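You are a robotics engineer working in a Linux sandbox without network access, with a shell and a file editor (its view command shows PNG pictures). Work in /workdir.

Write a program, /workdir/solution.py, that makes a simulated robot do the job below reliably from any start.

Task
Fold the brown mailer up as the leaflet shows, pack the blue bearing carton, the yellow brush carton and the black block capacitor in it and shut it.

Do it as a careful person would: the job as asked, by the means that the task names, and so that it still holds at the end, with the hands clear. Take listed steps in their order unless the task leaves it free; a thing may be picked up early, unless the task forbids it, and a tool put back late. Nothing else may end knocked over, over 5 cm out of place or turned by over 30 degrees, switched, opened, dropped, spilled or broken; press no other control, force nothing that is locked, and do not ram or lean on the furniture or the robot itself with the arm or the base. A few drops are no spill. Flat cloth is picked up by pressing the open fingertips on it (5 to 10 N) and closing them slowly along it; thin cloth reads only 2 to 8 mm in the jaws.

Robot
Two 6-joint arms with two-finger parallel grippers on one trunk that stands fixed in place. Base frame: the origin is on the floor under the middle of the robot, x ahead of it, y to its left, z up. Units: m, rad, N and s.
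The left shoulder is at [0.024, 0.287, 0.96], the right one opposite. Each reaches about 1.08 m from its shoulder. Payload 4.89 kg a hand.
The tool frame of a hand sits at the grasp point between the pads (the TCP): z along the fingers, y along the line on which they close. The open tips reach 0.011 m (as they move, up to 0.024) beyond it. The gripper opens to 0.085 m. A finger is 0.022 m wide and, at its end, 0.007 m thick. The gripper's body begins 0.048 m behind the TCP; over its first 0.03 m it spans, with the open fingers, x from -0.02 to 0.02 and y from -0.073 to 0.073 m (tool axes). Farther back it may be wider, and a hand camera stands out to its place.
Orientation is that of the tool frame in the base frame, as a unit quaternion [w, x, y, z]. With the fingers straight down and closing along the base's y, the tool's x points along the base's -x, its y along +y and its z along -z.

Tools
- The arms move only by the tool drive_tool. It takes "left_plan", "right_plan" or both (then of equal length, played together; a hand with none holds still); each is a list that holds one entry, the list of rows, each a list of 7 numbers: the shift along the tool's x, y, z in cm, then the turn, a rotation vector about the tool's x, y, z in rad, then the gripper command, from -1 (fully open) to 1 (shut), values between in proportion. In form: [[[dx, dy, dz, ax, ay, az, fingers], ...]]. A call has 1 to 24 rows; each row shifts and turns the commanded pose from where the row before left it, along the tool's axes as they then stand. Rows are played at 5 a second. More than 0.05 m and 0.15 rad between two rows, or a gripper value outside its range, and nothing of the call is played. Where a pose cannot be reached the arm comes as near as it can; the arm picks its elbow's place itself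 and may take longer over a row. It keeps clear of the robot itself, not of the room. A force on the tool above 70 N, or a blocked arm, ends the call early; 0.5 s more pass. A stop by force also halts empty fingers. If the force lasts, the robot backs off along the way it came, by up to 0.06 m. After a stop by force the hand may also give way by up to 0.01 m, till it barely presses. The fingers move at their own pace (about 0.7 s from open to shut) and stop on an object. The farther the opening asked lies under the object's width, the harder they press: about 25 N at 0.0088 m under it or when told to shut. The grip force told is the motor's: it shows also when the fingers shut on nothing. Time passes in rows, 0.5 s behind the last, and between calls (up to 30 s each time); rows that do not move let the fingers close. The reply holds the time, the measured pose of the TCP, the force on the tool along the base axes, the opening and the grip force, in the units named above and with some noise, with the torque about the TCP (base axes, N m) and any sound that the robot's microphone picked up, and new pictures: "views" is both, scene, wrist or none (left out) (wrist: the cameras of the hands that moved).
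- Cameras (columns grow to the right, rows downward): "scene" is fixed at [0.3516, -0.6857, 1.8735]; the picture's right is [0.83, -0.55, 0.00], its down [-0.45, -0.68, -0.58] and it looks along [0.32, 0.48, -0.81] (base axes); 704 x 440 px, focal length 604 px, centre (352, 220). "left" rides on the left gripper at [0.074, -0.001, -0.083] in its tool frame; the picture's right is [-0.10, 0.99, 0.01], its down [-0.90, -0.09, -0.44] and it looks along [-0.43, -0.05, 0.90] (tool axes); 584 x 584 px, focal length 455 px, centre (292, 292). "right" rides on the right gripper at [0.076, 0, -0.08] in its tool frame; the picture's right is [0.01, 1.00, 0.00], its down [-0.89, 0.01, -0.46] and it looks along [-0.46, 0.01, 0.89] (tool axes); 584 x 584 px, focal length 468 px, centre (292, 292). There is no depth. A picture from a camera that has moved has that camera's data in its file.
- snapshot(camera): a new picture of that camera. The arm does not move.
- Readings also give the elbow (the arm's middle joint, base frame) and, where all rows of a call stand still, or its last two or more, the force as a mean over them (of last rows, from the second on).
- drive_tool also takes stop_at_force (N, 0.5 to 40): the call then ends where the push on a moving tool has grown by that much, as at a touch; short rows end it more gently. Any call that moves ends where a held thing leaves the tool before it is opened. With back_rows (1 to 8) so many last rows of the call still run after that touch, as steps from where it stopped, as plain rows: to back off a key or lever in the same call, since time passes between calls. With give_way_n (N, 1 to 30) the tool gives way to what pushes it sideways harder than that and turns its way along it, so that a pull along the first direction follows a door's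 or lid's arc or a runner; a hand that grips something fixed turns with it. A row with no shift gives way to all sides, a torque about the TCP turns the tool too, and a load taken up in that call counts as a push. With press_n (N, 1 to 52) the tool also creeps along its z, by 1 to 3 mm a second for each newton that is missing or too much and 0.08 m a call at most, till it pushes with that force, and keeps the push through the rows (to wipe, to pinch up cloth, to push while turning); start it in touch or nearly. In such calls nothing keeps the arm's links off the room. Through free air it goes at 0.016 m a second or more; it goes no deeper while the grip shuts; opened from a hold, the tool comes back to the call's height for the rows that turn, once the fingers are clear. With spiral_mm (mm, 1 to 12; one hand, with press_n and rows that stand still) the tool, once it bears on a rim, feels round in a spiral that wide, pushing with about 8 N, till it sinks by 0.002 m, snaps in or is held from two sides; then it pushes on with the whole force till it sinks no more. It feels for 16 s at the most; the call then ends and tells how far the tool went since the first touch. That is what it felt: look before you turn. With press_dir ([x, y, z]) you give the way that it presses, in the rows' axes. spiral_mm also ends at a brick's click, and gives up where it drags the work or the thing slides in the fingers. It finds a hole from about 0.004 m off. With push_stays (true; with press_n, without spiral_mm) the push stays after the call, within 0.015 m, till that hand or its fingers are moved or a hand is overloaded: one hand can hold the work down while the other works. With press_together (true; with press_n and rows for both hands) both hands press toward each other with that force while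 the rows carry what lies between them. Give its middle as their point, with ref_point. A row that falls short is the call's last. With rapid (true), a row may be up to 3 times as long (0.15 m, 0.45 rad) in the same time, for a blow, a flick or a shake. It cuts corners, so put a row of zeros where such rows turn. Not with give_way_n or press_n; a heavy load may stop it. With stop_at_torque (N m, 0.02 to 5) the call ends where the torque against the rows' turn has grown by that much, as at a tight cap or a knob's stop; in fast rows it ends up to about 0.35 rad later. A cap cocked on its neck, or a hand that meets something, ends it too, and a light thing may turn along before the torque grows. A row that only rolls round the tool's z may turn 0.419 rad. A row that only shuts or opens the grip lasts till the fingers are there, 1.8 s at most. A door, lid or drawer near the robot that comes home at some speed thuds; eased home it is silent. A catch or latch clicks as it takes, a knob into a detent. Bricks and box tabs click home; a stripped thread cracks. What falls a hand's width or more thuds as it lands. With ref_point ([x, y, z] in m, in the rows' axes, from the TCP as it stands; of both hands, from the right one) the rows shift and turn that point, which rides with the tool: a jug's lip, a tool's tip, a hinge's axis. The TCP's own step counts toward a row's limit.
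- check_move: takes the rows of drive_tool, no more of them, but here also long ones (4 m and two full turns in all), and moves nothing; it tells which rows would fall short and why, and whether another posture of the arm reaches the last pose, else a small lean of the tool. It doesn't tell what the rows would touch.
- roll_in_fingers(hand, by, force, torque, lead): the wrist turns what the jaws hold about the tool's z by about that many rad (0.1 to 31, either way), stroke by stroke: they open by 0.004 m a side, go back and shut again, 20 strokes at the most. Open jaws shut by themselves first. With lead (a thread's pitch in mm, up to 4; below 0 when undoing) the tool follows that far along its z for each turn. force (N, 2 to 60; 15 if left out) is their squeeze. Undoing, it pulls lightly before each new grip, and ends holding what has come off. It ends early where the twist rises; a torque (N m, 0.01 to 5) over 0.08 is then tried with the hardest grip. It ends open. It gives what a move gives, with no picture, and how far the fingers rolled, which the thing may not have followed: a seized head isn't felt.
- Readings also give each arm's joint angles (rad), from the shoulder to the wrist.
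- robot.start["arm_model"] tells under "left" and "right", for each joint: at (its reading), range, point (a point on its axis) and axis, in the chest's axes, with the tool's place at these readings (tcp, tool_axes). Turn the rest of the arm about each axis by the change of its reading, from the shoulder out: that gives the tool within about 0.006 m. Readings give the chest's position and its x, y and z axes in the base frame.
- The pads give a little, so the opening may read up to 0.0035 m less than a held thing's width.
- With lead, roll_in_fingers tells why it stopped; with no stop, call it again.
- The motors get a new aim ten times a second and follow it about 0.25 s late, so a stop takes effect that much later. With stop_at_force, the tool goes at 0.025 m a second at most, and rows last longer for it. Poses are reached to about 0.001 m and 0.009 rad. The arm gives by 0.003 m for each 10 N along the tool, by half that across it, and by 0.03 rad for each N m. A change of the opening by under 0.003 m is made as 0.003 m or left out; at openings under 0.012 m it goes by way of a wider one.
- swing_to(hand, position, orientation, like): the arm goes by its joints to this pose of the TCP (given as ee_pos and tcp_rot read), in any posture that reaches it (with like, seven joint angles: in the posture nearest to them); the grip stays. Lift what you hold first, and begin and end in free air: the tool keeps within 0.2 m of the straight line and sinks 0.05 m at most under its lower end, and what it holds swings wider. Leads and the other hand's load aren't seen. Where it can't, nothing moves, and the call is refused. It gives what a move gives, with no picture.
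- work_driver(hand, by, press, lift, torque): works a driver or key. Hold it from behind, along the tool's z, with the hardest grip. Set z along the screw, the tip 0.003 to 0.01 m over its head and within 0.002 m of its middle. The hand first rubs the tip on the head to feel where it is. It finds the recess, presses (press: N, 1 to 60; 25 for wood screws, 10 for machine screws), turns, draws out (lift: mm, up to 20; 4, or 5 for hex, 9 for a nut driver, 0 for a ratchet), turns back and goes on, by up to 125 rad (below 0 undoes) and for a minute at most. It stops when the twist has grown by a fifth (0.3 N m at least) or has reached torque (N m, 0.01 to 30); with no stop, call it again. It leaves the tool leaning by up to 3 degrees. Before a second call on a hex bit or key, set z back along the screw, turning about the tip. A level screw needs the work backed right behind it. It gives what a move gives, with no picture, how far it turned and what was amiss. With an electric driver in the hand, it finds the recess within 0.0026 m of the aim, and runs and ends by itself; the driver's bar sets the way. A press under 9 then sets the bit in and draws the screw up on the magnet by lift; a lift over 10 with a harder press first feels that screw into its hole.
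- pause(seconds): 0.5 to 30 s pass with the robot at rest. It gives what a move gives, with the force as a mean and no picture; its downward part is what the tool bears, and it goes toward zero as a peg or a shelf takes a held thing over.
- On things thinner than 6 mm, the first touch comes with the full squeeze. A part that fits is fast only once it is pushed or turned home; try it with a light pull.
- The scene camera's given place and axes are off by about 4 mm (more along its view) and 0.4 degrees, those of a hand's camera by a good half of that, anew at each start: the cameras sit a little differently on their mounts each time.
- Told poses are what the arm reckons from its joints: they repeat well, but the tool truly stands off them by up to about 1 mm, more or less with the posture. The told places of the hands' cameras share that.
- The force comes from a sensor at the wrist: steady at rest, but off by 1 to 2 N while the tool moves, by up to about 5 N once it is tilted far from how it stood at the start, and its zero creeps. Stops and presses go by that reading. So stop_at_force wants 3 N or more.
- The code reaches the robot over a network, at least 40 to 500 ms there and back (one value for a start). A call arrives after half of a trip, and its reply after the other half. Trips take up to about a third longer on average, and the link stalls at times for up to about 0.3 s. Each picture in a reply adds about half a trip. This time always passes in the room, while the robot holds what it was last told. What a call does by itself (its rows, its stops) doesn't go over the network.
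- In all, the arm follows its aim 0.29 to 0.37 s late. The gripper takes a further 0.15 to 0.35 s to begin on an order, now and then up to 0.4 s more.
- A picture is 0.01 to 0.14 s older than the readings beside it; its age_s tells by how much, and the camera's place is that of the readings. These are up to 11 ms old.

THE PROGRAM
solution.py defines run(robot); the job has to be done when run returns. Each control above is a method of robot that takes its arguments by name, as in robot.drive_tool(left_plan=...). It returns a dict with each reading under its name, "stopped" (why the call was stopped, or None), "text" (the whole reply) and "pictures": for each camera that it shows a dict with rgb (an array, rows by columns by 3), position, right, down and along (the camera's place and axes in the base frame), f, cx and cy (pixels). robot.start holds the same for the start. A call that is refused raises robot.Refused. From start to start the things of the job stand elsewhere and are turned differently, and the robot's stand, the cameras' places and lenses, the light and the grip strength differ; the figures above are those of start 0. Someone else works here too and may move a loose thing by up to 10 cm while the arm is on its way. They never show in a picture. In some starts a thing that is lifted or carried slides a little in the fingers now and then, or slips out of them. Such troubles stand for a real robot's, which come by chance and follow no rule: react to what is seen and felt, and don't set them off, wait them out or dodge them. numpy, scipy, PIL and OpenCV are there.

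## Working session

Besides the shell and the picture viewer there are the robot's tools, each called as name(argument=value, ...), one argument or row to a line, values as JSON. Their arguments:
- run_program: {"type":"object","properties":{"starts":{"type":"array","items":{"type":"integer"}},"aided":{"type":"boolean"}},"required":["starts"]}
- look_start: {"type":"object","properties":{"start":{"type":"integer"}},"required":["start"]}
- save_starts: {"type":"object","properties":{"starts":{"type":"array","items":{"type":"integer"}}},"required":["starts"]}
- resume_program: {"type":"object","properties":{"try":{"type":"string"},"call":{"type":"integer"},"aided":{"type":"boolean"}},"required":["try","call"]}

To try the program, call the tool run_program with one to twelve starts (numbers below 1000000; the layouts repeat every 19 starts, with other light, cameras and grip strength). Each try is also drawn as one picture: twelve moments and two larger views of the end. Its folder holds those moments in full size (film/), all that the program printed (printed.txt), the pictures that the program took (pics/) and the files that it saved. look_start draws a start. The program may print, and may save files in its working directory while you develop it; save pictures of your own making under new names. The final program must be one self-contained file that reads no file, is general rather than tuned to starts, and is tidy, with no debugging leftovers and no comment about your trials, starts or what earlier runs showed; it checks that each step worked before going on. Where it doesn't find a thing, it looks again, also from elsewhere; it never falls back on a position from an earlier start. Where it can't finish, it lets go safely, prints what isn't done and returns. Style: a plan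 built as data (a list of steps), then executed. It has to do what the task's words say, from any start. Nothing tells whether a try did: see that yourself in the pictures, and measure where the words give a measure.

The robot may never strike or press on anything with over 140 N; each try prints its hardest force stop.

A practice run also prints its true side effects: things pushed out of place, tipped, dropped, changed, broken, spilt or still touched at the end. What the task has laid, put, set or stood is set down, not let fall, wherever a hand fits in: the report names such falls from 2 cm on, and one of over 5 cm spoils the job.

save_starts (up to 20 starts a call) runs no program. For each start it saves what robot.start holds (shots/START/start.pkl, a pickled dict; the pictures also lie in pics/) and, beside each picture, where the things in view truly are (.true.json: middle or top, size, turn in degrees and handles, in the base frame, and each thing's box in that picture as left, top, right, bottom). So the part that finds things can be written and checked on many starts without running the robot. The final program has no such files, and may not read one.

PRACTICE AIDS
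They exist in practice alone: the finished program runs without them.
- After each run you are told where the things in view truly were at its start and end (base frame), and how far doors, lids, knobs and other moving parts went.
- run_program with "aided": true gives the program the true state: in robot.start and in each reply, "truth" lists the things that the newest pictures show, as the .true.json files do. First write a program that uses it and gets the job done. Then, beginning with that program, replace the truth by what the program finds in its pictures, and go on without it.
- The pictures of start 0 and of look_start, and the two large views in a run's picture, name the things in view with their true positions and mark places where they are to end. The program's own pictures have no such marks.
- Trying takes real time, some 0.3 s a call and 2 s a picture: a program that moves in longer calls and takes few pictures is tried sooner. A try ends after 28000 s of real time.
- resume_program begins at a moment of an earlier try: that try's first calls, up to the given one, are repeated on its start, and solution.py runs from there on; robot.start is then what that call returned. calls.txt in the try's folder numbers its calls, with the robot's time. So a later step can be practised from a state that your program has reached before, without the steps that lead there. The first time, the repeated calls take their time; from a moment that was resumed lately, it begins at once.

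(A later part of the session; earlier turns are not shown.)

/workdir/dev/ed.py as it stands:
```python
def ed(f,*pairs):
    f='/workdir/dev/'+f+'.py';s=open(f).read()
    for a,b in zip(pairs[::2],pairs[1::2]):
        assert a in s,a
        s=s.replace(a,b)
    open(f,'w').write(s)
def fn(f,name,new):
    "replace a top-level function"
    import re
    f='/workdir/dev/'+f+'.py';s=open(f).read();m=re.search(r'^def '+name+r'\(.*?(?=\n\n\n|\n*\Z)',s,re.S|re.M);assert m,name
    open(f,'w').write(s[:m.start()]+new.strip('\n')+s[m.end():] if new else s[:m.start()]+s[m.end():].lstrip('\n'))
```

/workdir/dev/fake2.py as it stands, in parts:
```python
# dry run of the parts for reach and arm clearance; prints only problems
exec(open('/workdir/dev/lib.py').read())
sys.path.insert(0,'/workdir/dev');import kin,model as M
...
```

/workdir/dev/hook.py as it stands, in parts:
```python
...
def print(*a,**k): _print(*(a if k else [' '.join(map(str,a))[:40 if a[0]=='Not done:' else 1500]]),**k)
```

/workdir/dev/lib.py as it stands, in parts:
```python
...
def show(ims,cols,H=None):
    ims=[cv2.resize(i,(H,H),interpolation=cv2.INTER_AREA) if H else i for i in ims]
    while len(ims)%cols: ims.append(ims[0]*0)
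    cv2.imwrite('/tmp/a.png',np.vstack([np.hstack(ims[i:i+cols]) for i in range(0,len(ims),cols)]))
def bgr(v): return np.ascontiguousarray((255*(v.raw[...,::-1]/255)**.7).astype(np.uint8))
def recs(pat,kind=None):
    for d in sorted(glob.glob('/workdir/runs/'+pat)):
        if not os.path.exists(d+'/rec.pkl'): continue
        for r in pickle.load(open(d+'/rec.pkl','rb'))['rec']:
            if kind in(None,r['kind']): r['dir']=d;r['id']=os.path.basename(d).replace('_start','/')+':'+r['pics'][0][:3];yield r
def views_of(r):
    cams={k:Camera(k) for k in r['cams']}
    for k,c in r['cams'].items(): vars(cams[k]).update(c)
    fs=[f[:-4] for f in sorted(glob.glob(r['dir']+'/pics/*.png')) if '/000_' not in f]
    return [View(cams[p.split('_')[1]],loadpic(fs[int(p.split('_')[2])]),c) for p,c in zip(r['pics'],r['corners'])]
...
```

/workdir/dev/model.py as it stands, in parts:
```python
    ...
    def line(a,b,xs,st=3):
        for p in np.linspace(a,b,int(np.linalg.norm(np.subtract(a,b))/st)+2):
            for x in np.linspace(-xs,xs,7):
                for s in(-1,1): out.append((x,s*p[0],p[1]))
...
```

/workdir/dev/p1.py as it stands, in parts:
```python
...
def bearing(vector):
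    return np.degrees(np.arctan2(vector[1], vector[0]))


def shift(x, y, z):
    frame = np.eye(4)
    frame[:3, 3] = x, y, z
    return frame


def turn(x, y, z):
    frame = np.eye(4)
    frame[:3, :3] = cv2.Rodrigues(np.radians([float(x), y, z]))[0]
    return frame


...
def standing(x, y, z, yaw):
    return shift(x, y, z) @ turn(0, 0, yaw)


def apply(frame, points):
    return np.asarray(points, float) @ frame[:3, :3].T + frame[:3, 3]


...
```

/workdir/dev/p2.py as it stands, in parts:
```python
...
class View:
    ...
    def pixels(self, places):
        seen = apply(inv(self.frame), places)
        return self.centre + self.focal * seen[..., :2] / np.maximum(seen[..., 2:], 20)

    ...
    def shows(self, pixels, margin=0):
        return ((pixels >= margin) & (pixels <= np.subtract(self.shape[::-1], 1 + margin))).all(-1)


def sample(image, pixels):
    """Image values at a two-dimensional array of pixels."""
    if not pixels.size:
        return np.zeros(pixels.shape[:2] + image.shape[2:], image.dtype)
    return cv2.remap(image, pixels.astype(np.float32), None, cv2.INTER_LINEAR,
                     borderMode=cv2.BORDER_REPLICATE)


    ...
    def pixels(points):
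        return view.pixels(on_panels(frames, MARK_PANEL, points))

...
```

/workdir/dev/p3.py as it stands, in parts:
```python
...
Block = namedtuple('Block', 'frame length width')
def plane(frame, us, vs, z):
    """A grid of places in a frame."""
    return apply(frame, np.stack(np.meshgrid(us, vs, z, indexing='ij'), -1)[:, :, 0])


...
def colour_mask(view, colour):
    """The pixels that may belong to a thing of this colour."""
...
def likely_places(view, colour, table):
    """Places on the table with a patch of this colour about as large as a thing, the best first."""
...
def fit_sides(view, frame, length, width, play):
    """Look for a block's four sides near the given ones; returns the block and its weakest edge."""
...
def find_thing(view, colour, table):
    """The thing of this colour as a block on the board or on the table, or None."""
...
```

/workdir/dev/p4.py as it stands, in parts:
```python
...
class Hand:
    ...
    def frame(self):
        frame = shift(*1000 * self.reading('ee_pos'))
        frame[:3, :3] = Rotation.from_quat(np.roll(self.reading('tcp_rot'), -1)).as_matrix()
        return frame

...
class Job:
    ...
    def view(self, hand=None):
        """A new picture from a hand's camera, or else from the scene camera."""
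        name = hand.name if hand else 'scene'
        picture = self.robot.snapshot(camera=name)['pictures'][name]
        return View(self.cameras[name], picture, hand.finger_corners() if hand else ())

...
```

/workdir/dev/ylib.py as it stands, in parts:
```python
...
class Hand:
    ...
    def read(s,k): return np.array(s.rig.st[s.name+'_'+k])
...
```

```bash
cd /workdir; for s in 1000 1005; do echo == $s; grep -v "^    \." runs/049_start$s/log.txt | cut -c1-190; done
```

```text
== 1000
#0 find the flat mailer call 0 t 0.0
#1 feel the height of the table call 3 t 0.0
  ! 6 ['stopped in row 17 (left hand): the force on the tool changed by as much as was asked; the commanded pose now l']
#2 survey the table call 7 t 16.1
  see 013 moved[-1.  -0.4  0.1] n[319, 247, 152] 2s B=0(0) err[-0.9 -3.3  0.1]
  at [711.3   3.  728. ] (array([ 585.5, -241.9,  728. ]), np.float64(-5.0)) [-4.   0.3 -8.1  0.2 -0.2 -0.4] [ 1.8 -1.  -1.8 -0.1  0.1  0.2] [ 1.9 -1.3  0.7 -0.5 -0.   0.6] [0.712, 0.003, 0.
#3 slide the front wall over the edge call 15 t 24.0
  see 017 moved[-0.5  0.1 -0.1] n[263, 137, 150] 1s B=0(0) err[-1.2 -0.1 -0.2]
  see 025 moved[ 9.2 -3.4 -2.6] n[222, 240] 1s B=0(-0) err[-1.   0.3 -0.6]
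#4 grip the front wall call 26 t 43.8
#5 fold up the back wall call 29 t 56.0
  see 033 moved[-1.8 -0.4 -0. ] n[123, 166] 0s B=0(1) err[-1.   0.3 -0. ]
  see 047 moved[ 1.   0.7 -0.9] n[350, 170] 0s B=57(59) err[-1.8 -0.1 -0.9]
#6 fold up the front wall call 48 t 110.4
  see 053 moved[ 0.4 -0.1  0.3] n[241, 259] 0s B=60(60) err[-0.4 -0.1  0.4]
#7 fold in the left back ear call 54 t 124.9
  see 062 moved[-0.2  0.7  0.1] n[277, 253] 0s B=61(61) LBE=75(75) err[-0.6  0.6  0.4]
#8 fold in the left front ear call 63 t 147.0
  see 070 moved[-0.   0.3  0. ] n[255, 245] 0s B=61(61) LFE=75(75) err[-0.6  0.9 -0.6]
#9 pass the mailer to the left hand call 71 t 166.1
  see 078 moved[-1.6 -0.8 -0.5] n[185, 266] 0s B=61(61) err[-1.2  0.2 -0.1]
#10 fold in the right back ear call 79 t 179.1
  see 087 moved[0.3 0.2 0. ] n[192, 295] 0s B=60(60) RBE=75(75) err[-0.9  0.3 -0.1]
#11 fold in the right front ear call 88 t 202.1
  see 095 moved[-0.  0. -0.] n[189, 260] 0s B=60(60) RFE=75(77) err[-0.9  0.4 -0.1]
#12 lift the right side flap call 96 t 221.3
  see 107 moved[ 0.  -0.2 -0.3] n[194, 234] 0s B=60(60) RO=46(37) err[-0.9  0.1 -0.4] OVERRIDE ['right outer']
#13 roll the right side wall in call 108 t 251.4
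  ! 113 ['stopped in row 9 (right hand): the held thing left the tool; the commanded pose is now the measured one']
  ! 116 ['stopped in row 20 (right hand): the held thing left the tool; the commanded pose is now the measured one']
  ! 117 ['heard: click']
  see 126 moved[ 0.6 -1.   0.6] n[186, 171] 0s B=59(60) RO=90(90) err[-1.4  0.  -0.8]
#14 make room at the left call 127 t 296.1
  see 130 moved[ 0.3 -0.5 -0.2] n[218, 225] 0s B=60(60) err[-1.  -0.1 -0.2]
#15 pass the mailer to the right hand call 131 t 302.5
  see 138 moved[ 0.3 -0.3 -0.9] n[272, 181] 0s B=60(60) RI=90(85) err[-0.9  0.5 -0.1]
#16 lift the left side flap call 139 t 316.4
  see 150 moved[0.6 0.3 0.3] n[276, 169] 0s B=60(60) LO=37(37) RI=90(85) err[-0.3  0.8  0.2]
#17 roll the left side wall in call 151 t 346.1
  ! 157 ['stopped in row 16 (left hand): the held thing left the tool; the commanded pose is now the measured one']
  ! 164 ['heard: click']
  see 167 moved[-1.1 -0.8  0.4] n[233, 164] 0s B=60(60) LO=90(90) RI=90(85) err[-1.5  1.1 -0.4]
#18 make room beside the board call 168 t 388.3
  see 171 moved[-0.7  0.2  0. ] n[221, 197] 0s B=60(60) RI=90(85) err[-0.6  1.2  0. ]
#19 let the tray stand by itself call 172 t 394.7
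  see 176 moved[ 0.7 -0.2 -0.1] n[234, 241] 1s F=84(90) B=59(60) RI=90(85) err[-0.8 -0.1 -0.1] OVERRIDE ['front']
#20 pack the yellow brush carton call 177 t 401.9
  thing 179_right_46 yellow none OVERRIDE
  thing 181_right_47 yellow [241.1 -47.7   9.5] 58x37 err[ 1.3 -0.8  1. ] true [58. 37. 17.]
  see 189 moved[0.1 0.6 0.1] n[236, 232] 1s B=60(59) RI=90(85) err[-0.7  0.6  0. ]
  ! 195 ['stopped in row 9 (right hand): the force on the tool changed by as much as was asked; the commanded pose now l']
#21 pack the black block capacitor call 202 t 455.6
  thing 204_right_51 black [305.2   1.5   9.5] 48x31 err[ 1.2  1.2 -1. ] true [48. 33. 15.]
  thing 206_right_52 black [304.2   3.    9.5] 48x32 err[ 2.2 -0.3  0. ] true [48. 33. 15.]
  see 214 moved[ 0.2 -0.   0.1] n[235, 211] 1s B=60(60) RI=90(85) err[-0.6  0.6  0.1]
  ! 220 ['stopped in row 9 (right hand): the force on the tool changed by as much as was asked; the commanded pose now l']
#22 pack the blue bearing carton call 227 t 510.1
  thing 229_right_56 blue [147.7 -78.4   9.5] 44x43 err[-1.9 -1.2  1. ] true [44. 44. 16.]
  thing 231_right_57 blue [147.5 -77.3   9.5] 44x44 err[-2.6 -0.3  0. ] true [44. 44. 16.]
  see 239 moved[-0.1  0.1 -0. ] n[237, 219] 1s B=60(60) RI=90(85) err[-0.7  0.7  0.1]
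  ! 245 ['stopped in row 9 (right hand): the force on the tool changed by as much as was asked; the commanded pose now l']
#23 take the tray in the left hand call 252 t 563.4
  see 257 moved[-0.9 -0.5 -0. ] n[178, 172] 0s B=60(60) RI=90(85) err[-0.6  0.3  0. ]
#24 bring the tray between the hands call 258 t 571.4
  see 261 moved[ 0.4 -0.   0.1] n[198, 210] 0s B=59(60) RI=90(85) err[-1.4  0.2  0.1]
#25 stand the lid up call 262 t 577.1
  see 268 moved[-0.3 -0.2 -0.2] n[153, 181] 0s B=90(91) RI=90(85) err[-1.7 -0.  -0.1]
#26 fold in the right wing call 269 t 591.4
  see 276 moved[0.6 0.3 0.2] n[159, 177] 0s B=89(90) RI=90(85) RW=90(90) err[-1.1  0.2  0.1]
#27 take the tray in the right hand call 277 t 615.1
  see 281 moved[0.5 0.3 0.1] n[286, 252] 1s B=90(89) RI=90(85) err[-0.6  0.6  0.2]
  see 286 moved[-0.3 -0.4 -0.5] n[239, 214] 0s B=90(90) RI=90(85) err[-0.8  0.2 -0.2]
#28 fold in the left wing call 287 t 631.5
  see 294 moved[ 0.1  0.1 -0. ] n[254, 181] 0s B=89(90) LW=90(90) RI=90(85) err[-0.8  0.3 -0.3]
#29 hold the tray by its side wall call 295 t 654.9
  see 300 moved[-0.1 -0.3 -0. ] n[302, 246, 212] 2s B=89(89) RI=90(85) err[-0.9 -0.  -0.3]
#30 bend the tuck flap call 304 t 674.2
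  see 314 moved[-0.8 -0.2 -0.8] n[4, 290] 1s B=89(90) T=27(27) err[-1.6 -0.2 -0.2]
#31 crease the tuck flap call 315 t 694.2
  see 321 moved[0.7 0.  0.1] n[23, 240] 1s B=89(90) T=58(60) err[-0.9 -0.2 -0. ]
#32 shut the lid call 322 t 712.9
  see 333 moved[ 0.3  0.1 -0. ] n[0, 181] 1s B=91(91) L=89(91) err[-0.6 -0.1 -0.1]
#33 take the hands away call 334 t 751.7
  see 338 moved[-0.4  1.   0. ] n[285, 237, 236] 2s B=91(91) L=91(91) RI=90(85) err[-1.   0.9 -0.1]
END 340 764.6
== 1005
#0 find the flat mailer call 0 t 0.0
#1 feel the height of the table call 3 t 0.0
  ! 6 ['stopped in row 20 (left hand): the force on the tool changed by as much as was asked; the commanded pose now l']
#2 survey the table call 7 t 13.8
  see 013 moved[0.1 0.3 0. ] n[217, 270, 179] 1s B=0(0) err[-0.1  3.2 -0.4]
  at [777.8  73.4 727.6] (array([ 639.8, -202.6,  727.6]), np.float64(0.0)) [ 1.3 -0.  -4.5  0.3  0.5 -0.3] [-2.3 -2.1 -1.2 -0.2 -0.1 -0.1] [-0.7 -2.2  2.2 -0.2 -0.   0.1] [0.778, 0.073, 0.7
#3 slide the front wall over the edge call 15 t 19.7
  see 017 moved[-0.2 -0.1 -0.1] n[188, 113, 159] 1s B=0(-0) err[-0.4  0.3 -0.5]
  see 025 moved[ 8.5 -0.4  1.2] n[150, 245] 1s B=0(0) err[-0.7  1.   0.2]
#4 grip the front wall call 26 t 35.1
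#5 fold up the back wall call 29 t 47.7
  see 033 moved[-1.1 -0.8  0.5] n[221, 153] 0s B=0(1) err[-0.4 -0.4  0.5]
  see 047 moved[-0.8  0.8  0.2] n[252, 201] 0s B=59(60) err[-0.   0.2  0.2]
#6 fold up the front wall call 48 t 96.7
  see 053 moved[-0.2 -0.2 -0.2] n[257, 220] 0s B=60(60) err[-0.2  0.   0.1]
#7 fold in the left back ear call 54 t 109.0
  see 062 moved[-0.2  0.4 -0. ] n[250, 244] 0s B=60(60) LBE=75(75) err[-0.4  0.4  0.1]
#8 fold in the left front ear call 63 t 127.8
  see 070 moved[ 0.  -0.1 -0. ] n[242, 235] 0s B=60(61) LFE=75(76) err[-0.4  0.2  0.1]
#9 pass the mailer to the left hand call 71 t 143.8
  see 078 moved[-0.2  0.2  0.3] n[167, 225] 0s B=60(60) err[0.4 0.4 0.4]
#10 fold in the right back ear call 79 t 153.9
  see 087 moved[ 0.2 -0.5 -0. ] n[160, 251] 0s B=60(60) RBE=75(75) err[-0.4 -0.1  0.4]
#11 fold in the right front ear call 88 t 173.1
  see 095 moved[-0. -0.  0.] n[161, 254] 0s B=60(60) RFE=75(75) err[-0.5 -0.1  0.4]
#12 lift the right side flap call 96 t 189.3
  see 107 moved[ 0.2 -0.4 -0. ] n[130, 212] 0s B=60(60) RO=44(37) err[-0.3  0.4  0.4] OVERRIDE ['right outer']
#13 roll the right side wall in call 108 t 215.5
  ! 114 ['stopped in row 4 (right hand): the held thing left the tool; the commanded pose is now the measured one']
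  ! 121 ['heard: click']
  see 124 moved[-0.4  1.2 -0.7] n[133, 181] 0s B=60(59) RO=90(90) err[ 0.4 -0.4 -0.4]
#14 make room at the left call 125 t 251.5
  see 128 moved[-0.1 -0.2  0.2] n[160, 162] 0s B=60(59) err[-0.3  0.2  0.2]
#15 pass the mailer to the right hand call 129 t 256.2
  see 136 moved[-0.5 -0.1 -0.1] n[230, 175] 0s B=59(59) err[-0.8  0.1  0.1]
#16 lift the left side flap call 137 t 266.3
  see 148 moved[0.2 0.4 0.1] n[232, 185] 0s B=59(59) LO=37(37) err[-0.6  0.5  0.1]
#17 roll the left side wall in call 149 t 291.8
  ! 160 ['heard: click']
  see 163 moved[ 0.1 -0.   0. ] n[234, 168] 0s B=60(59) LO=89(90) err[-0.4  0.4  0.1]
#18 make room beside the board call 164 t 325.4
  see 167 moved[-0.1 -0.5  0.1] n[200, 219] 0s B=60(59) err[-0.4  0.9  0.1]
#19 let the tray stand by itself call 168 t 330.1
  see 172 moved[ 0.2 -0.7 -0.2] n[193, 188] 1s F=86(90) B=60(60) err[-0.1  0.2 -0.1]
#20 pack the yellow brush carton call 173 t 335.4
  thing 175_right_46 yellow none OVERRIDE
  thing 177_right_47 yellow [185.9 -75.1   9.5] 52x34 err[-2.2 -0.4 -0. ] true [53. 34. 16.]
  ! 180 ['stopped in row 8 (right hand): the force on the tool changed by as much as was asked; the commanded pose now l']
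  CHECK FAILED
  thing 183_right_48 yellow none OVERRIDE
  thing 185_right_49 yellow [202.3 -48.8   9.5] 52x34 err[-2.4  0.1 -0. ] true [53. 34. 16.]
  see 193 moved[-0.1  0.8  0.4] n[252, 226] 1s B=60(60) err[-0.3  1.   0.2]
  ! 199 ['stopped in row 9 (right hand): the force on the tool changed by as much as was asked; the commanded pose now l']
#21 pack the black block capacitor call 206 t 390.5
  thing 208_right_53 black none OVERRIDE
  thing 210_right_54 black [294.  -25.1   9.5] 46x32 err[-1.6 -0.7 -1. ] true [47. 32. 17.]
  see 218 moved[-0.  -0.1 -0. ] n[250, 221] 1s B=60(60) err[-0.3  1.   0.2]
  ! 224 ['stopped in row 9 (right hand): the force on the tool changed by as much as was asked; the commanded pose now l']
#22 pack the blue bearing carton call 231 t 433.0
  thing 233_right_58 blue [104.8 -65.2   9.5] 44x42 err[ 0.6 -0.8  0. ] true [44. 44. 16.]
  thing 235_right_59 blue [101.7 -64.6   9.5] 43x42 err[-2.5 -0.4  0. ] true [44. 44. 16.]
  see 243 moved[0.2 0.1 0. ] n[253, 208] 1s B=60(60) err[-0.   1.   0.2]
  ! 249 ['stopped in row 9 (right hand): the force on the tool changed by as much as was asked; the commanded pose now l']
#23 take the tray in the left hand call 256 t 475.9
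  see 261 moved[ 0.  -0.8 -0.2] n[101, 170] 0s B=60(59) err[-0.  -0.8  0.1]
#24 bring the tray between the hands call 262 t 482.5
  see 265 moved[-0.   0.1  0.2] n[151, 184] 0s B=60(59) err[-0.3 -0.6  0.2]
#25 stand the lid up call 266 t 486.4
  see 272 moved[ 0.   0.  -0.1] n[57, 150] 0s B=90(91) err[-0.3 -0.6  0.1]
#26 fold in the right wing call 273 t 498.0
  see 280 moved[ 0.2 -0.2  0.3] n[63, 130] 0s B=89(90) RW=90(91) err[-0.  -0.8  0.4]
#27 take the tray in the right hand call 281 t 518.7
  see 285 moved[-0.1  1.3  0. ] n[112, 219] 1s B=90(89) err[-0.1  0.5  0.4]
  see 290 moved[ 0.9 -0.1  0.3] n[55, 155] 0s B=90(90) err[-0.2  0.4 -0.3]
#28 fold in the left wing call 291 t 530.8
  see 298 moved[-0.1 -0.2  0.1] n[49, 150] 0s B=90(89) LW=90(90) err[-0.3  0.2 -0.3]
#29 hold the tray by its side wall call 299 t 551.4
  see 304 moved[-0.  -0.3 -0.1] n[93, 215, 165] 2s B=89(90) err[-0.3 -0.1 -0.4]
#30 bend the tuck flap call 308 t 567.2
  see 318 moved[ 0.7 -1.2 -0.3] n[88, 246] 1s B=89(90) T=28(27) err[-0.6 -0.3 -0.7]
#31 crease the tuck flap call 319 t 585.0
  see 325 moved[-0.1 -0.3  0.1] n[94, 240] 1s B=89(90) T=58(59) err[-0.7 -0.6 -0.6]
#32 shut the lid call 326 t 601.3
  see 337 moved[-0.1 -0.6 -0. ] n[123, 239] 1s B=91(91) L=88(91) err[-0.8 -1.1  0.4]
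#33 take the hands away call 338 t 635.4
  see 342 moved[-0.   0.7  0.2] n[134, 229, 245] 2s B=91(91) L=88(91) err[-0.8  0.5  0.5]
END 344 646.3
```

```bash
cd /workdir && for s in 1003 1012 1017; do echo == $s; grep -v "^    \." runs/049_start$s/log.txt | grep -E "OVERRIDE|FAILED|SLIPPED|thing [0-9]|moved\[[^]]*([3-9]|[0-9][0-9])\.[^]]*\] n" | cut -c1-170; done; grep -A3 "thing 177" runs/049_start1005/log.txt | cut -c1-200; sed -n '/^#21/,/FAILED/p' runs/049_start1017/log.txt | cut -c1-200
```

```text
== 1003
  see 025 moved[ 8.  -8.4 -2.8] n[206, 198] 1s B=0(0) err[-0.3  0.1 -0.3]
  thing 173_right_46 yellow none OVERRIDE
  thing 175_right_47 yellow [221.6 -51.9   9.5] 54x34 err[-1.7  0.   0. ] true [55. 35. 16.]
  thing 198_right_51 black [294.8 -66.    9.5] 48x32 err[ 1.3 -0.7  0. ] true [49. 33. 17.]
  thing 200_right_52 black none OVERRIDE
  thing 223_right_56 blue [127.4 -73.    9.5] 44x44 err[ 0.7 -0.2  0. ] true [44. 44. 16.]
  thing 225_right_57 blue [126.4 -73.2   9.5] 44x44 err[ 1.5 -0.9 -1. ] true [44. 44. 16.]
  see 332 moved[ 0.4  0.7 -0.1] n[121, 212, 195] 2s B=91(91) L=87(91) err[-0.3  0.1 -0.5] OVERRIDE ['lid']
== 1012
  see 027 moved[10.6 -4.1 -1. ] n[216, 214] 1s B=0(0) err[-0.8  1.  -0. ]
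  see 109 moved[0.9 0.1 0.1] n[180, 213] 0s B=61(61) RO=45(37) err[-0.7  0.4 -0.6] OVERRIDE ['right outer']
  see 169 moved[-0.1  0.5 -0.2] n[138, 183] 0s B=60(60) LO=83(90) err[-0.5  1.  -0.2] OVERRIDE ['left outer']
  thing 181_right_46 yellow none OVERRIDE
  thing 183_right_47 yellow none OVERRIDE
  thing 206_right_51 black none OVERRIDE
  thing 208_right_52 black none OVERRIDE
  thing 231_right_56 blue [248.3 -49.    9.5] 44x44 err[-0.3 -0.2  0. ] true [44. 44. 16.]
  thing 233_right_57 blue [247.6 -48.7   9.5] 44x44 err[-0.3 -1.   0. ] true [44. 44. 16.]
== 1017
  see 025 moved[15.6 -5.1 -3.7] n[203, 235] 1s B=0(-0) err[-0.   0.1  0.3]
  see 107 moved[ 1.  -0.4 -0. ] n[183, 221] 0s B=61(61) LBE=75(69) RO=45(37) err[-0.3  0.2  0.1] OVERRIDE ['right outer']
  see 148 moved[ 0.8 -1.  -0.3] n[126, 215] 0s B=60(60) LO=45(37) err[-0.8  0.2 -0.1] OVERRIDE ['left outer']
  thing 175_right_46 yellow none OVERRIDE
  thing 177_right_47 yellow none OVERRIDE
  thing 200_right_51 black [307.4 -30.7   9.5] 46x30 err[ 2.6 -0.9  0. ] true [44. 30. 16.]
  thing 202_right_52 black [308.4 -30.8   9.5] 45x30 err[2.6 0.1 1. ] true [44. 30. 16.]
  CHECK FAILED
  thing 211_right_53 black none OVERRIDE
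  thing 213_right_54 black none OVERRIDE
  thing 236_right_58 blue [116.1 -66.7   9.5] 44x42 err[ 0.5 -0.5  1. ] true [44. 44. 16.]
  thing 238_right_59 blue [115.4 -66.7   9.5] 44x43 err[ 0.4 -1.2  0. ] true [44. 44. 16.]
  see 347 moved[-0.   1.7 -0.1] n[10, 253, 211] 2s B=91(91) L=86(91) LI=90(85) err[-0.   0.1 -0.4] OVERRIDE ['lid']
  thing 177_right_47 yellow [185.9 -75.1   9.5] 52x34 err[-2.2 -0.4 -0. ] true [53. 34. 16.]
    . 178 L[-16.5 146.1 195.1] F[ 0.1 -0.8 -0.7] w85.1 g0 R[ 107.4 -347.4 103.8] F[ 0.5 0.2 -0.5] w48.1 g0
    . 179 L[-16.5 146.2 195. ] F[ 0.4 -0.7 -0.8] w85.1 g0 R[ 106.4 -349. 37.9] F[-0.1 0.4 0.1] w48.1 g0
    . 180 L[-16.5 146.2 195. ] F[ 0.3 -0.7 -0.7] w85.1 g0 R[ 106.5 -349. 23.8] F[0.3 0. 0.3] w48.1 g0
#21 pack the black block capacitor call 198 t 391.6
    . 199 L[-14.9 144.7 194.7] F[ 0.1 -0.8 -0.2] w85.2 g0 R[ 110.1 -326. 261.2] F[-0.1 -0.7 -0.1] w85.2 g0
  thing 200_right_51 black [307.4 -30.7   9.5] 46x30 err[ 2.6 -0.9  0. ] true [44. 30. 16.]
    . 201 L[-14.9 144.8 194.7] F[ 0.3 -1.7 0.2] w85.2 g0 R[ 225.9 -307.6 117.4] F[-0.1 -0.7 0.6] w85.2 g0
  thing 202_right_52 black [308.4 -30.8   9.5] 45x30 err[2.6 0.1 1. ] true [44. 30. 16.]
    . 203 L[-14.9 144.8 194.7] F[ 0.7 -1.6 0.5] w85.2 g0 R[ 227.1 -307.3 106.5] F[-0.2 -1. 0.3] w44.0 g0
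    . 204 L[-14.9 144.8 194.7] F[ 0.4 -1.6 0.3] w85.2 g0 R[ 228.2 -307.5 39.2] F[-0.4 -0.6 0.3] w44.0 g0
    . 205 L[-14.9 144.8 194.7] F[ 0.6 -1.3 0.6] w85.2 g0 R[ 228.5 -307.7 17.8] F[ 0.2 -1.2 0.4] w44.0 g0
    . 206 L[-14.9 144.8 194.7] F[ 0.5 -1.7 0.2] w85.2 g0 R[ 228.7 -307.7 16.2] F[-0. -1.2 0.4] w25.2 g0
    . 207 L[-14.9 144.8 194.7] F[ 0.2 -1.3 0.3] w85.2 g0 R[ 228.7 -307.7 16.2] F[-0. -1.1 0.6] w25.2 g0
    . 208 L[-14.9 144.7 194.7] F[ 0.4 -1.5 0.4] w85.2 g0 R[ 228.5 -307.7 18.1] F[ 0.2 -0.9 0.4] w44.4 g0
    . 209 L[-14.9 144.7 194.8] F[ 0.1 -1.4 0.5] w85.2 g0 R[ 228.5 -307.4 160.8] F[-0.1 -0.6 -0.2] w44.4 g0
  CHECK FAILED
```

```bash
cd /workdir && cat > /tmp/t1.py <<'E'
exec(open('/workdir/dev/lib.py').read())
ims=[]
for r in recs('04[89]*','thing'):
    v=views_of(r)[0];b=find_thing(v,r['colour'],r['table'])
    if not b:
        im=bgr(v);m=colour_mask(v,r['colour']);cs,_=cv2.findContours(np.uint8(m),cv2.RETR_LIST,cv2.CHAIN_APPROX_NONE);cv2.drawContours(im,cs,-1,(0,0,255),1)
        cv2.putText(im,r['id']+' '+r['colour'],(5,25),0,.8,(255,255,255),2);ims.append(im)
print(len(ims));show(ims,5,390)
E
python3 /tmp/t1.py
```

```text
15
```

View /tmp/a.png

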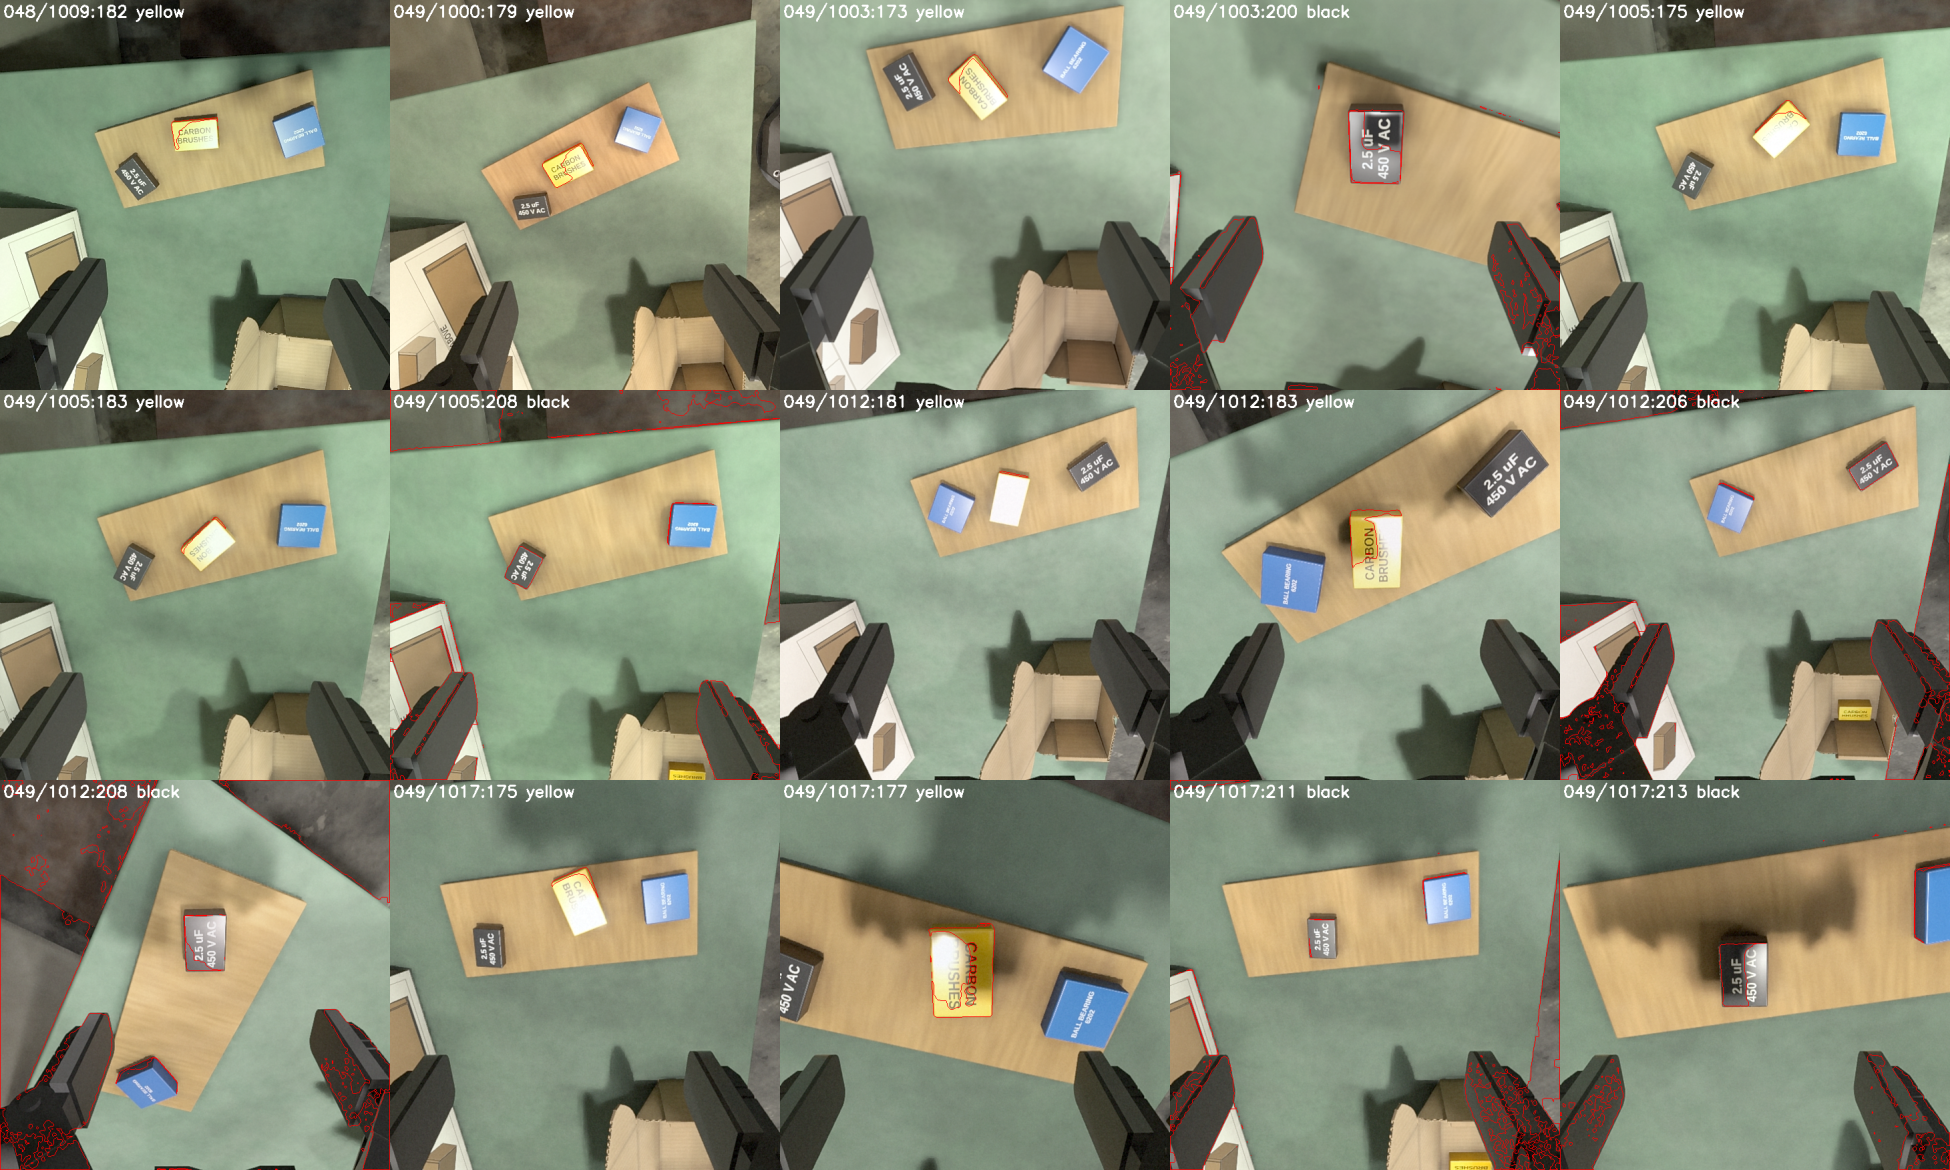

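```bash
cd /workdir && cat > /tmp/t2.py <<'E'
exec(open('/workdir/dev/lib.py').read())
W=700
ims=[np.zeros((W,W,3),np.uint8) for _ in range(2)]
def feat(view,px):
    odd = cv2.GaussianBlur(view.tint, (0, 0), 1.5) - view.camera.card
    warm = view.camera.card - view.camera.table
    cool = odd @ (-warm[1], warm[0]) / norm(warm)
    al= odd@warm/norm(warm)**2
    light = view.colour[..., 1] / np.percentile(view.colour[..., 1], 80)
    return [sample(np.float32(a),px).ravel() for a in(al,cool,light)]
col=dict(yellow=(0,255,255),blue=(255,100,0),black=(255,0,255),bg=(90,90,90))
P={k:[] for k in col}
for r in recs('04[89]*','thing'):
    v=views_of(r)[0];m=np.uint8(v.hidden)
    for n,t in r['truth'].items():
        c=n.split()[0]
        if c in col and 'size' in t:
            sz=np.array(t['size'])*1000;F=standing(*np.array(t['centre'])*1000,t['yaw'])
            cv2.fillConvexPoly(m,cv2.convexHull(np.int32(v.pixels(apply(F,[(a*(sz[0]/2+4),b*(sz[1]/2+4),z) for a in(-1,1) for b in(-1,1) for z in(-9,9)])))),1)
            if F[2,3]-r['table'][2,3]<14: continue
            px=v.pixels(plane(F,np.linspace(-.38,.38,9)*sz[0],np.linspace(-.38,.38,9)*sz[1],sz[2]/2));ok=v.shows(px).ravel()&(sample(np.uint8(v.hidden),px).ravel()==0)
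            P[c].append(np.array(feat(v,px))[:,ok])
    px=v.pixels(plane(r['table'],np.arange(10,350,6),np.arange(-170,100,6),5));ok=v.shows(px).ravel()&(sample(m,px).ravel()==0)
    P['bg'].append(np.array(feat(v,px))[:,ok])
for c in('bg','yellow','blue','black'):
    a,k,l=np.hstack(P[c])
    for im,(x,y) in zip(ims,((350+a*100,350-k*200),(l*300,350-k*200))):
        for p in zip(x,y): cv2.circle(im,np.int32(p),1 if c!='bg' else 0,col[c],-1)
for im in ims:
    for k in np.arange(-1.5,1.6,.25): cv2.line(im,(0,int(350-k*200)),(12,int(350-k*200)),(255,255,255));cv2.putText(im,f'{k}',(14,int(354-k*200)),0,.35,(255,255,255))
for a in range(-3,4): cv2.putText(ims[0],f'|{a}',(348+a*100,690),0,.4,(255,255,255))
for a in np.arange(0,2.3,.25): cv2.putText(ims[1],f'|{a}',(int(a*300),690),0,.4,(255,255,255))
show(ims,2)
E
python3 /tmp/t2.py
```

```text
(no output)
```

View /tmp/a.png

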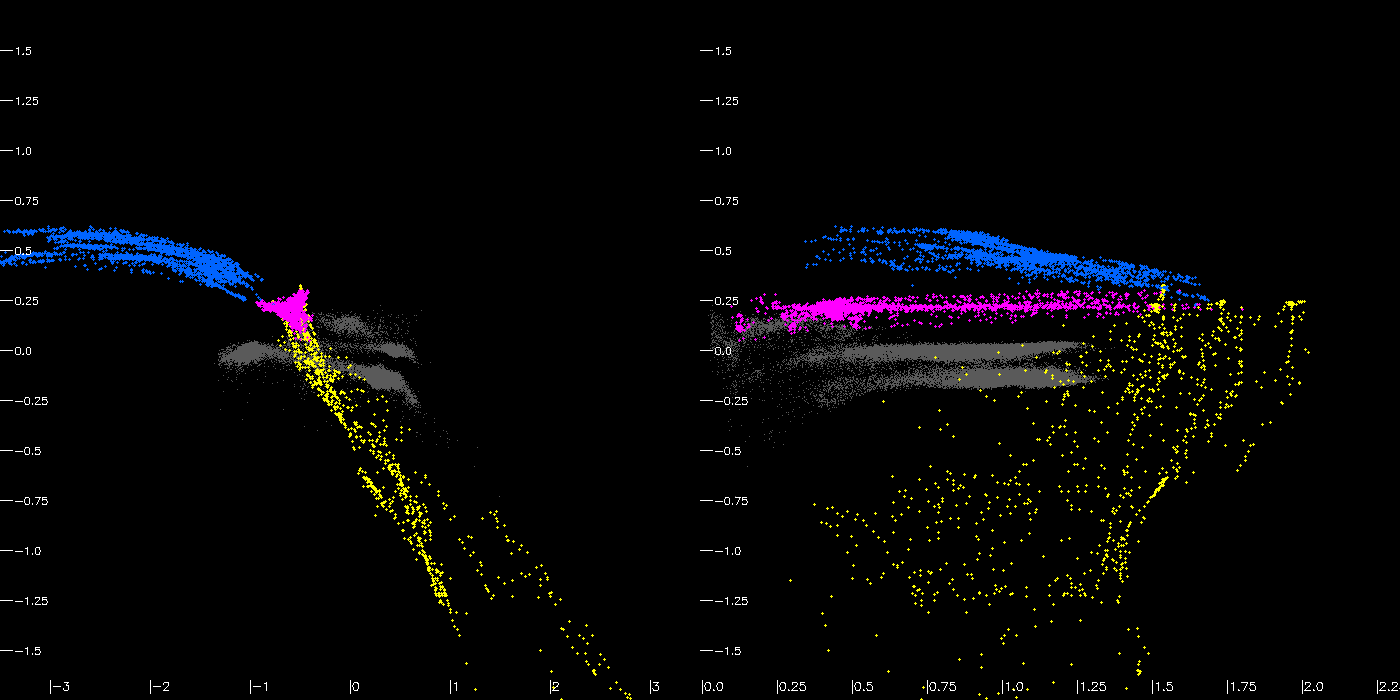

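```bash
cd /workdir && python3 - <<'E'
exec(open('dev/ed.py').read())
fn('p3','colour_mask','''
def colour_mask(view, colour):
    """The pixels that may belong to a thing of this colour; glare turns yellow white and black grey."""
    odd = cv2.GaussianBlur(view.tint, (0, 0), 1.5) - view.camera.card
    warm = view.camera.card - view.camera.table
    brown, cool = 1 + odd @ warm / norm(warm) ** 2, odd @ (-warm[1], warm[0]) / norm(warm)
    green = cv2.GaussianBlur(view.colour[..., 1], (0, 0), 2)
    glare = green > 235
    if colour == 'yellow':
        return (cool < -.33) & (odd[..., 0] < .15) & (green > .25 * np.median(green)) | glare & (brown > 0)
    if colour == 'blue':
        return (cool > .24) & (brown < -.05)
    return (cool > .08) & (cool < .33) & (brown > 0) & (brown < .65) & ~glare
''')
E
cat > dev/t_thing.py <<'E'
exec(open('/workdir/dev/lib.py').read())
ims=[];E=[]
def err(a,b):
    D=inv(b.frame)@a.frame;return np.array([*D[:3,3],(bearing(D[:2,0])+45)%90-45,a.length-b.length,a.width-b.width])
def true_block(t):
    sz=np.array(t['size'])*1000;return Block(standing(*np.array(t['centre'])*1000-(0,0,sz[2]/2),t['yaw']+90*(sz[0]<sz[1])),sz[:2].max(),sz[:2].min())
for r in recs(sys.argv[1],'thing'):
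  v=views_of(r)[0]
  for c in(('yellow','black','blue') if len(sys.argv)>2 else [r['colour']]):
    t=[t for n,t in r['truth'].items() if n.startswith(c) and 'size' in t]
    if c!=r['colour'] and(not t or t[0]['centre'][2]*1000-r['table'][2,3]<14 or not v.shows(v.pixels(np.array(t[0]['centre'])*1000),70)): continue
    b=find_thing(v,c,r['table']);e=err(b,true_block(t[0])) if b and t else None
    if e is not None: E.append(e)
    if not b or t and abs(e).max()>4:
        im=bgr(v);m=colour_mask(v,c);cs,_=cv2.findContours(np.uint8(m),cv2.RETR_LIST,cv2.CHAIN_APPROX_NONE);cv2.drawContours(im,cs,-1,(0,0,255),1)
        for i,p in enumerate(likely_places(v,c,r['table'])): cv2.putText(im,str(i),np.int32(v.pixels(p)),0,.8,(255,0,255),2)
        if b: cv2.polylines(im,[np.int32(v.pixels(apply(b.frame,[(x*b.length/2,y*b.width/2,16) for x,y in((1,1),(1,-1),(-1,-1),(-1,1))])))],True,(255,255,0),1)
        cv2.putText(im,r['id']+' '+c,(5,25),0,.8,(255,255,255),2);ims.append(im);print(r['id'],c,e)
print(len(E),np.mean(E,0),np.std(E,0))
if ims: show(ims[:12],4,400)
E
python3 dev/t_thing.py '04[89]*' all
```

```text
048/1009:182 yellow None
049/1000:179 yellow None
049/1003:173 yellow None
049/1005:175 black None
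049/1005:183 black None
049/1005:208 black None
049/1012:183 yellow None
049/1012:206 black None
049/1017:177 yellow [-0.1  -0.17  1.05  0.   -5.   -1.5 ]
66 [ 0.09 -0.4   0.49 -0.03 -0.44 -0.83] [1.35 0.7  0.65 0.6  0.92 0.51]
```

View /tmp/a.png

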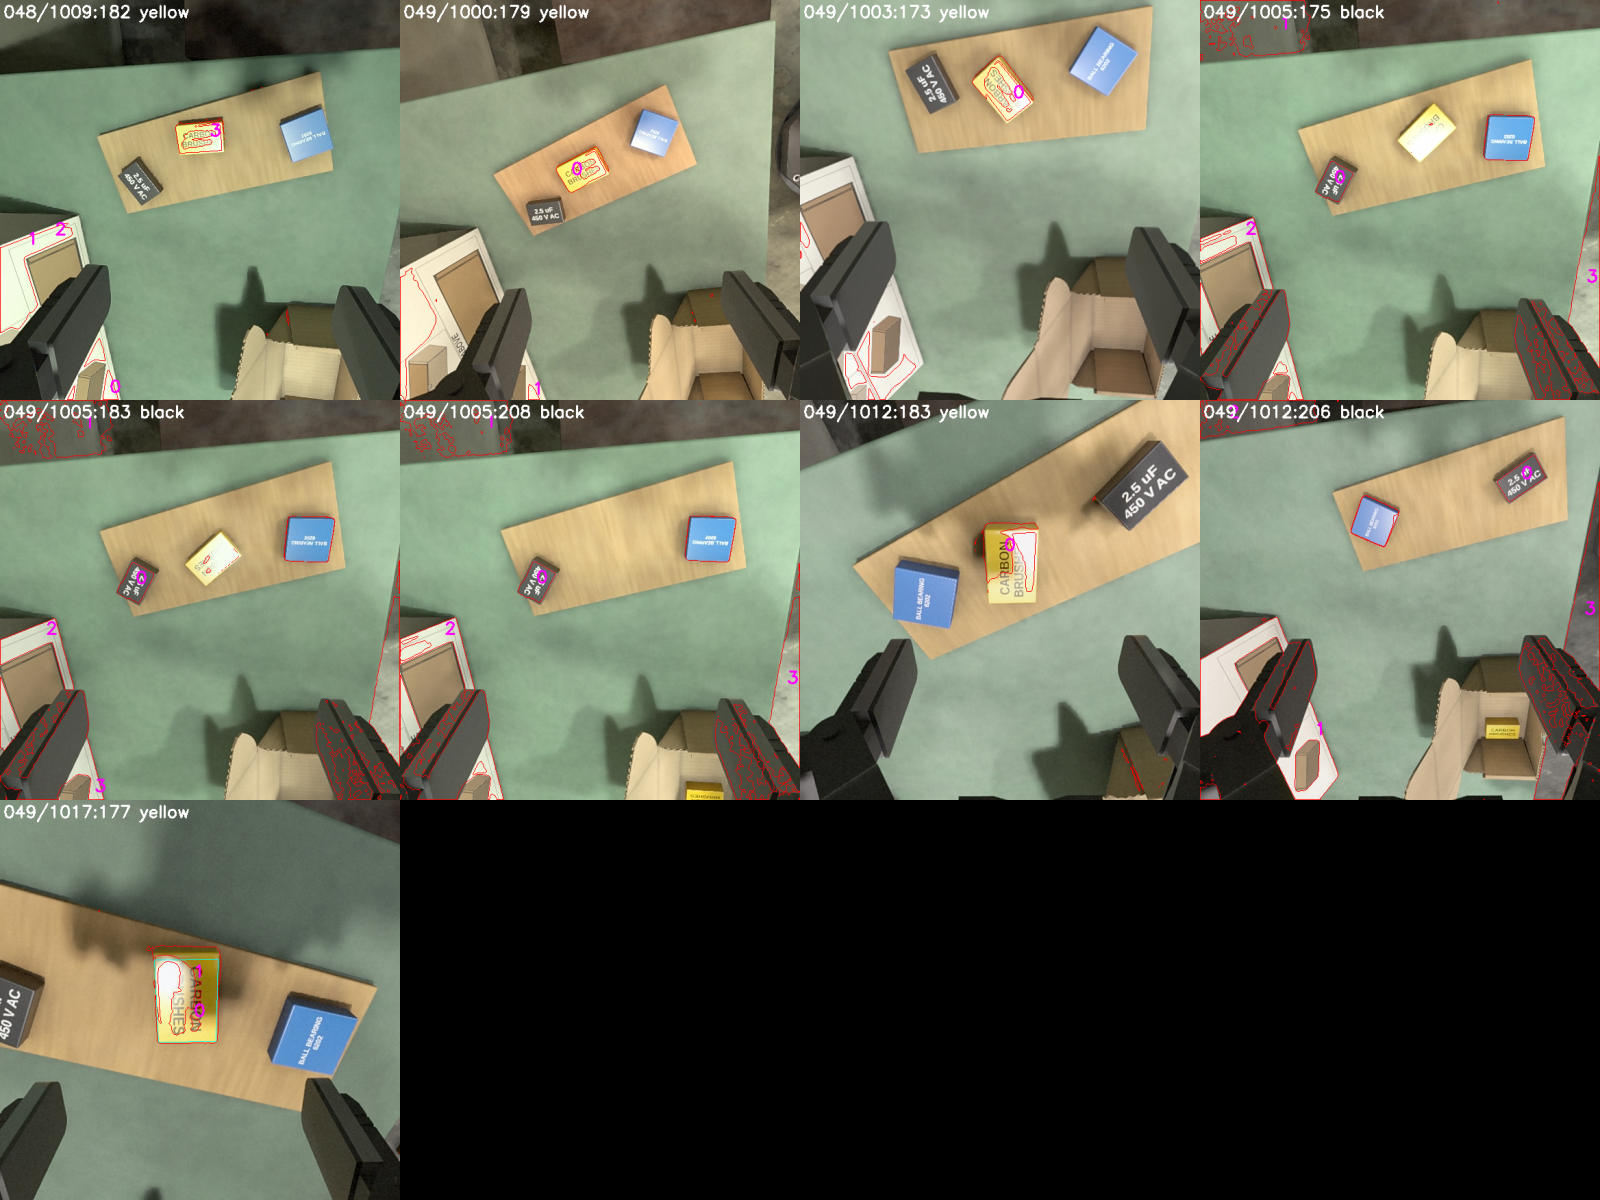

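```bash
cd /workdir && cat > /tmp/t3.py <<'E'
exec(open('/workdir/dev/lib.py').read())
for r in recs('04[89]*','thing'):
    if r['id'] not in('049/1005:208','049/1012:206','049/1003:173','048/1009:182','049/1000:179','049/1012:183'): continue
    view=views_of(r)[0];floor=r['table'][2,3]+9.5
    t=[t for n,t in r['truth'].items() if n.startswith(r['colour'])][0]
    place=min(likely_places(view,r['colour'],r['table']),key=lambda p:norm(p-np.array(t['centre'])*1000))
    print(r['id'],t['yaw'],t['size'],place-np.array(t['centre'])*1000)
    block = Block(shift(*place[:2], floor), 42, 42)
    for yaws, play in ((np.arange(0, 90, 3), 12), (np.arange(-5, 6), 6), (np.arange(-2, 3), 3)):
        block, strength = max((fit_sides(view, block.frame @ turn(0, 0, yaw), *block[1:], play) for yaw in yaws),key=lambda fit: fit[1])
        print('  ',bearing(block.frame[:2,0]).round(),block[1:],strength,block.frame[:3,3]-np.array(t['centre'])*1000)
E
python3 /tmp/t3.py
```

```text
048/1009:182 -170.0 [0.052, 0.034, 0.016] [-11.36  -4.73   8.85]
   9.0 (np.float64(31.0), np.float64(33.5)) 0.43478134 [-9.24 -2.12 -7.15]
   9.0 (np.float64(25.5), np.float64(33.0)) 0.47773126 [-11.99  -2.3   -7.15]
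   9.0 (np.float64(26.5), np.float64(33.0)) 0.47901022 [-11.5   -2.22  -7.15]
049/1000:179 -168.0 [0.058, 0.037, 0.017] [13.48  0.94  7.55]
   12.0 (np.float64(27.0), np.float64(37.0)) 0.29214266 [13.94  3.59 -8.45]
   14.0 (np.float64(26.5), np.float64(37.0)) 0.3169638 [14.3   3.17 -8.45]
   14.0 (np.float64(27.0), np.float64(37.0)) 0.32310784 [14.06  3.11 -8.45]
049/1003:173 -61.0 [0.055, 0.035, 0.016] [-10.04   6.36   8.45]
   30.0 (np.float64(35.0), np.float64(31.0)) 0.35511315 [-6.39  9.04 -7.55]
   30.0 (np.float64(34.5), np.float64(30.0)) 0.36783904 [-6.43  9.6  -7.55]
   29.0 (np.float64(34.5), np.float64(30.5)) 0.37017897 [-6.31  9.38 -7.55]
049/1005:208 57.0 [0.047, 0.032, 0.017] [-0.23 -0.64  8.15]
   57.0 (np.float64(46.5), np.float64(23.0)) 0.5640389 [-2.19  0.93 -7.85]
   57.0 (np.float64(46.0), np.float64(22.5)) 0.6084236 [-2.53  0.86 -7.85]
   57.0 (np.float64(46.5), np.float64(22.5)) 0.60693425 [-2.4   1.07 -7.85]
049/1012:183 -109.0 [0.055, 0.035, 0.017] [ -1.2  -13.99   7.15]
   72.0 (np.float64(32.0), np.float64(34.5)) 0.4902104 [ -5.1  -10.62  -8.85]
   69.0 (np.float64(32.5), np.float64(34.5)) 0.5179465 [ -5.01 -10.39  -8.85]
   69.0 (np.float64(32.5), np.float64(34.5)) 0.5144441 [ -5.01 -10.39  -8.85]
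049/1012:206 -151.0 [0.043, 0.03, 0.017] [-1.7  -0.16  7.15]
   27.0 (np.float64(42.5), np.float64(28.5)) 0.6382989 [-0.7   0.63 -8.85]
   29.0 (np.float64(42.5), np.float64(22.5)) 0.66300005 [ 0.75 -1.99 -8.85]
   29.0 (np.float64(42.5), np.float64(22.5)) 0.67162335 [ 0.75 -1.99 -8.85]
```

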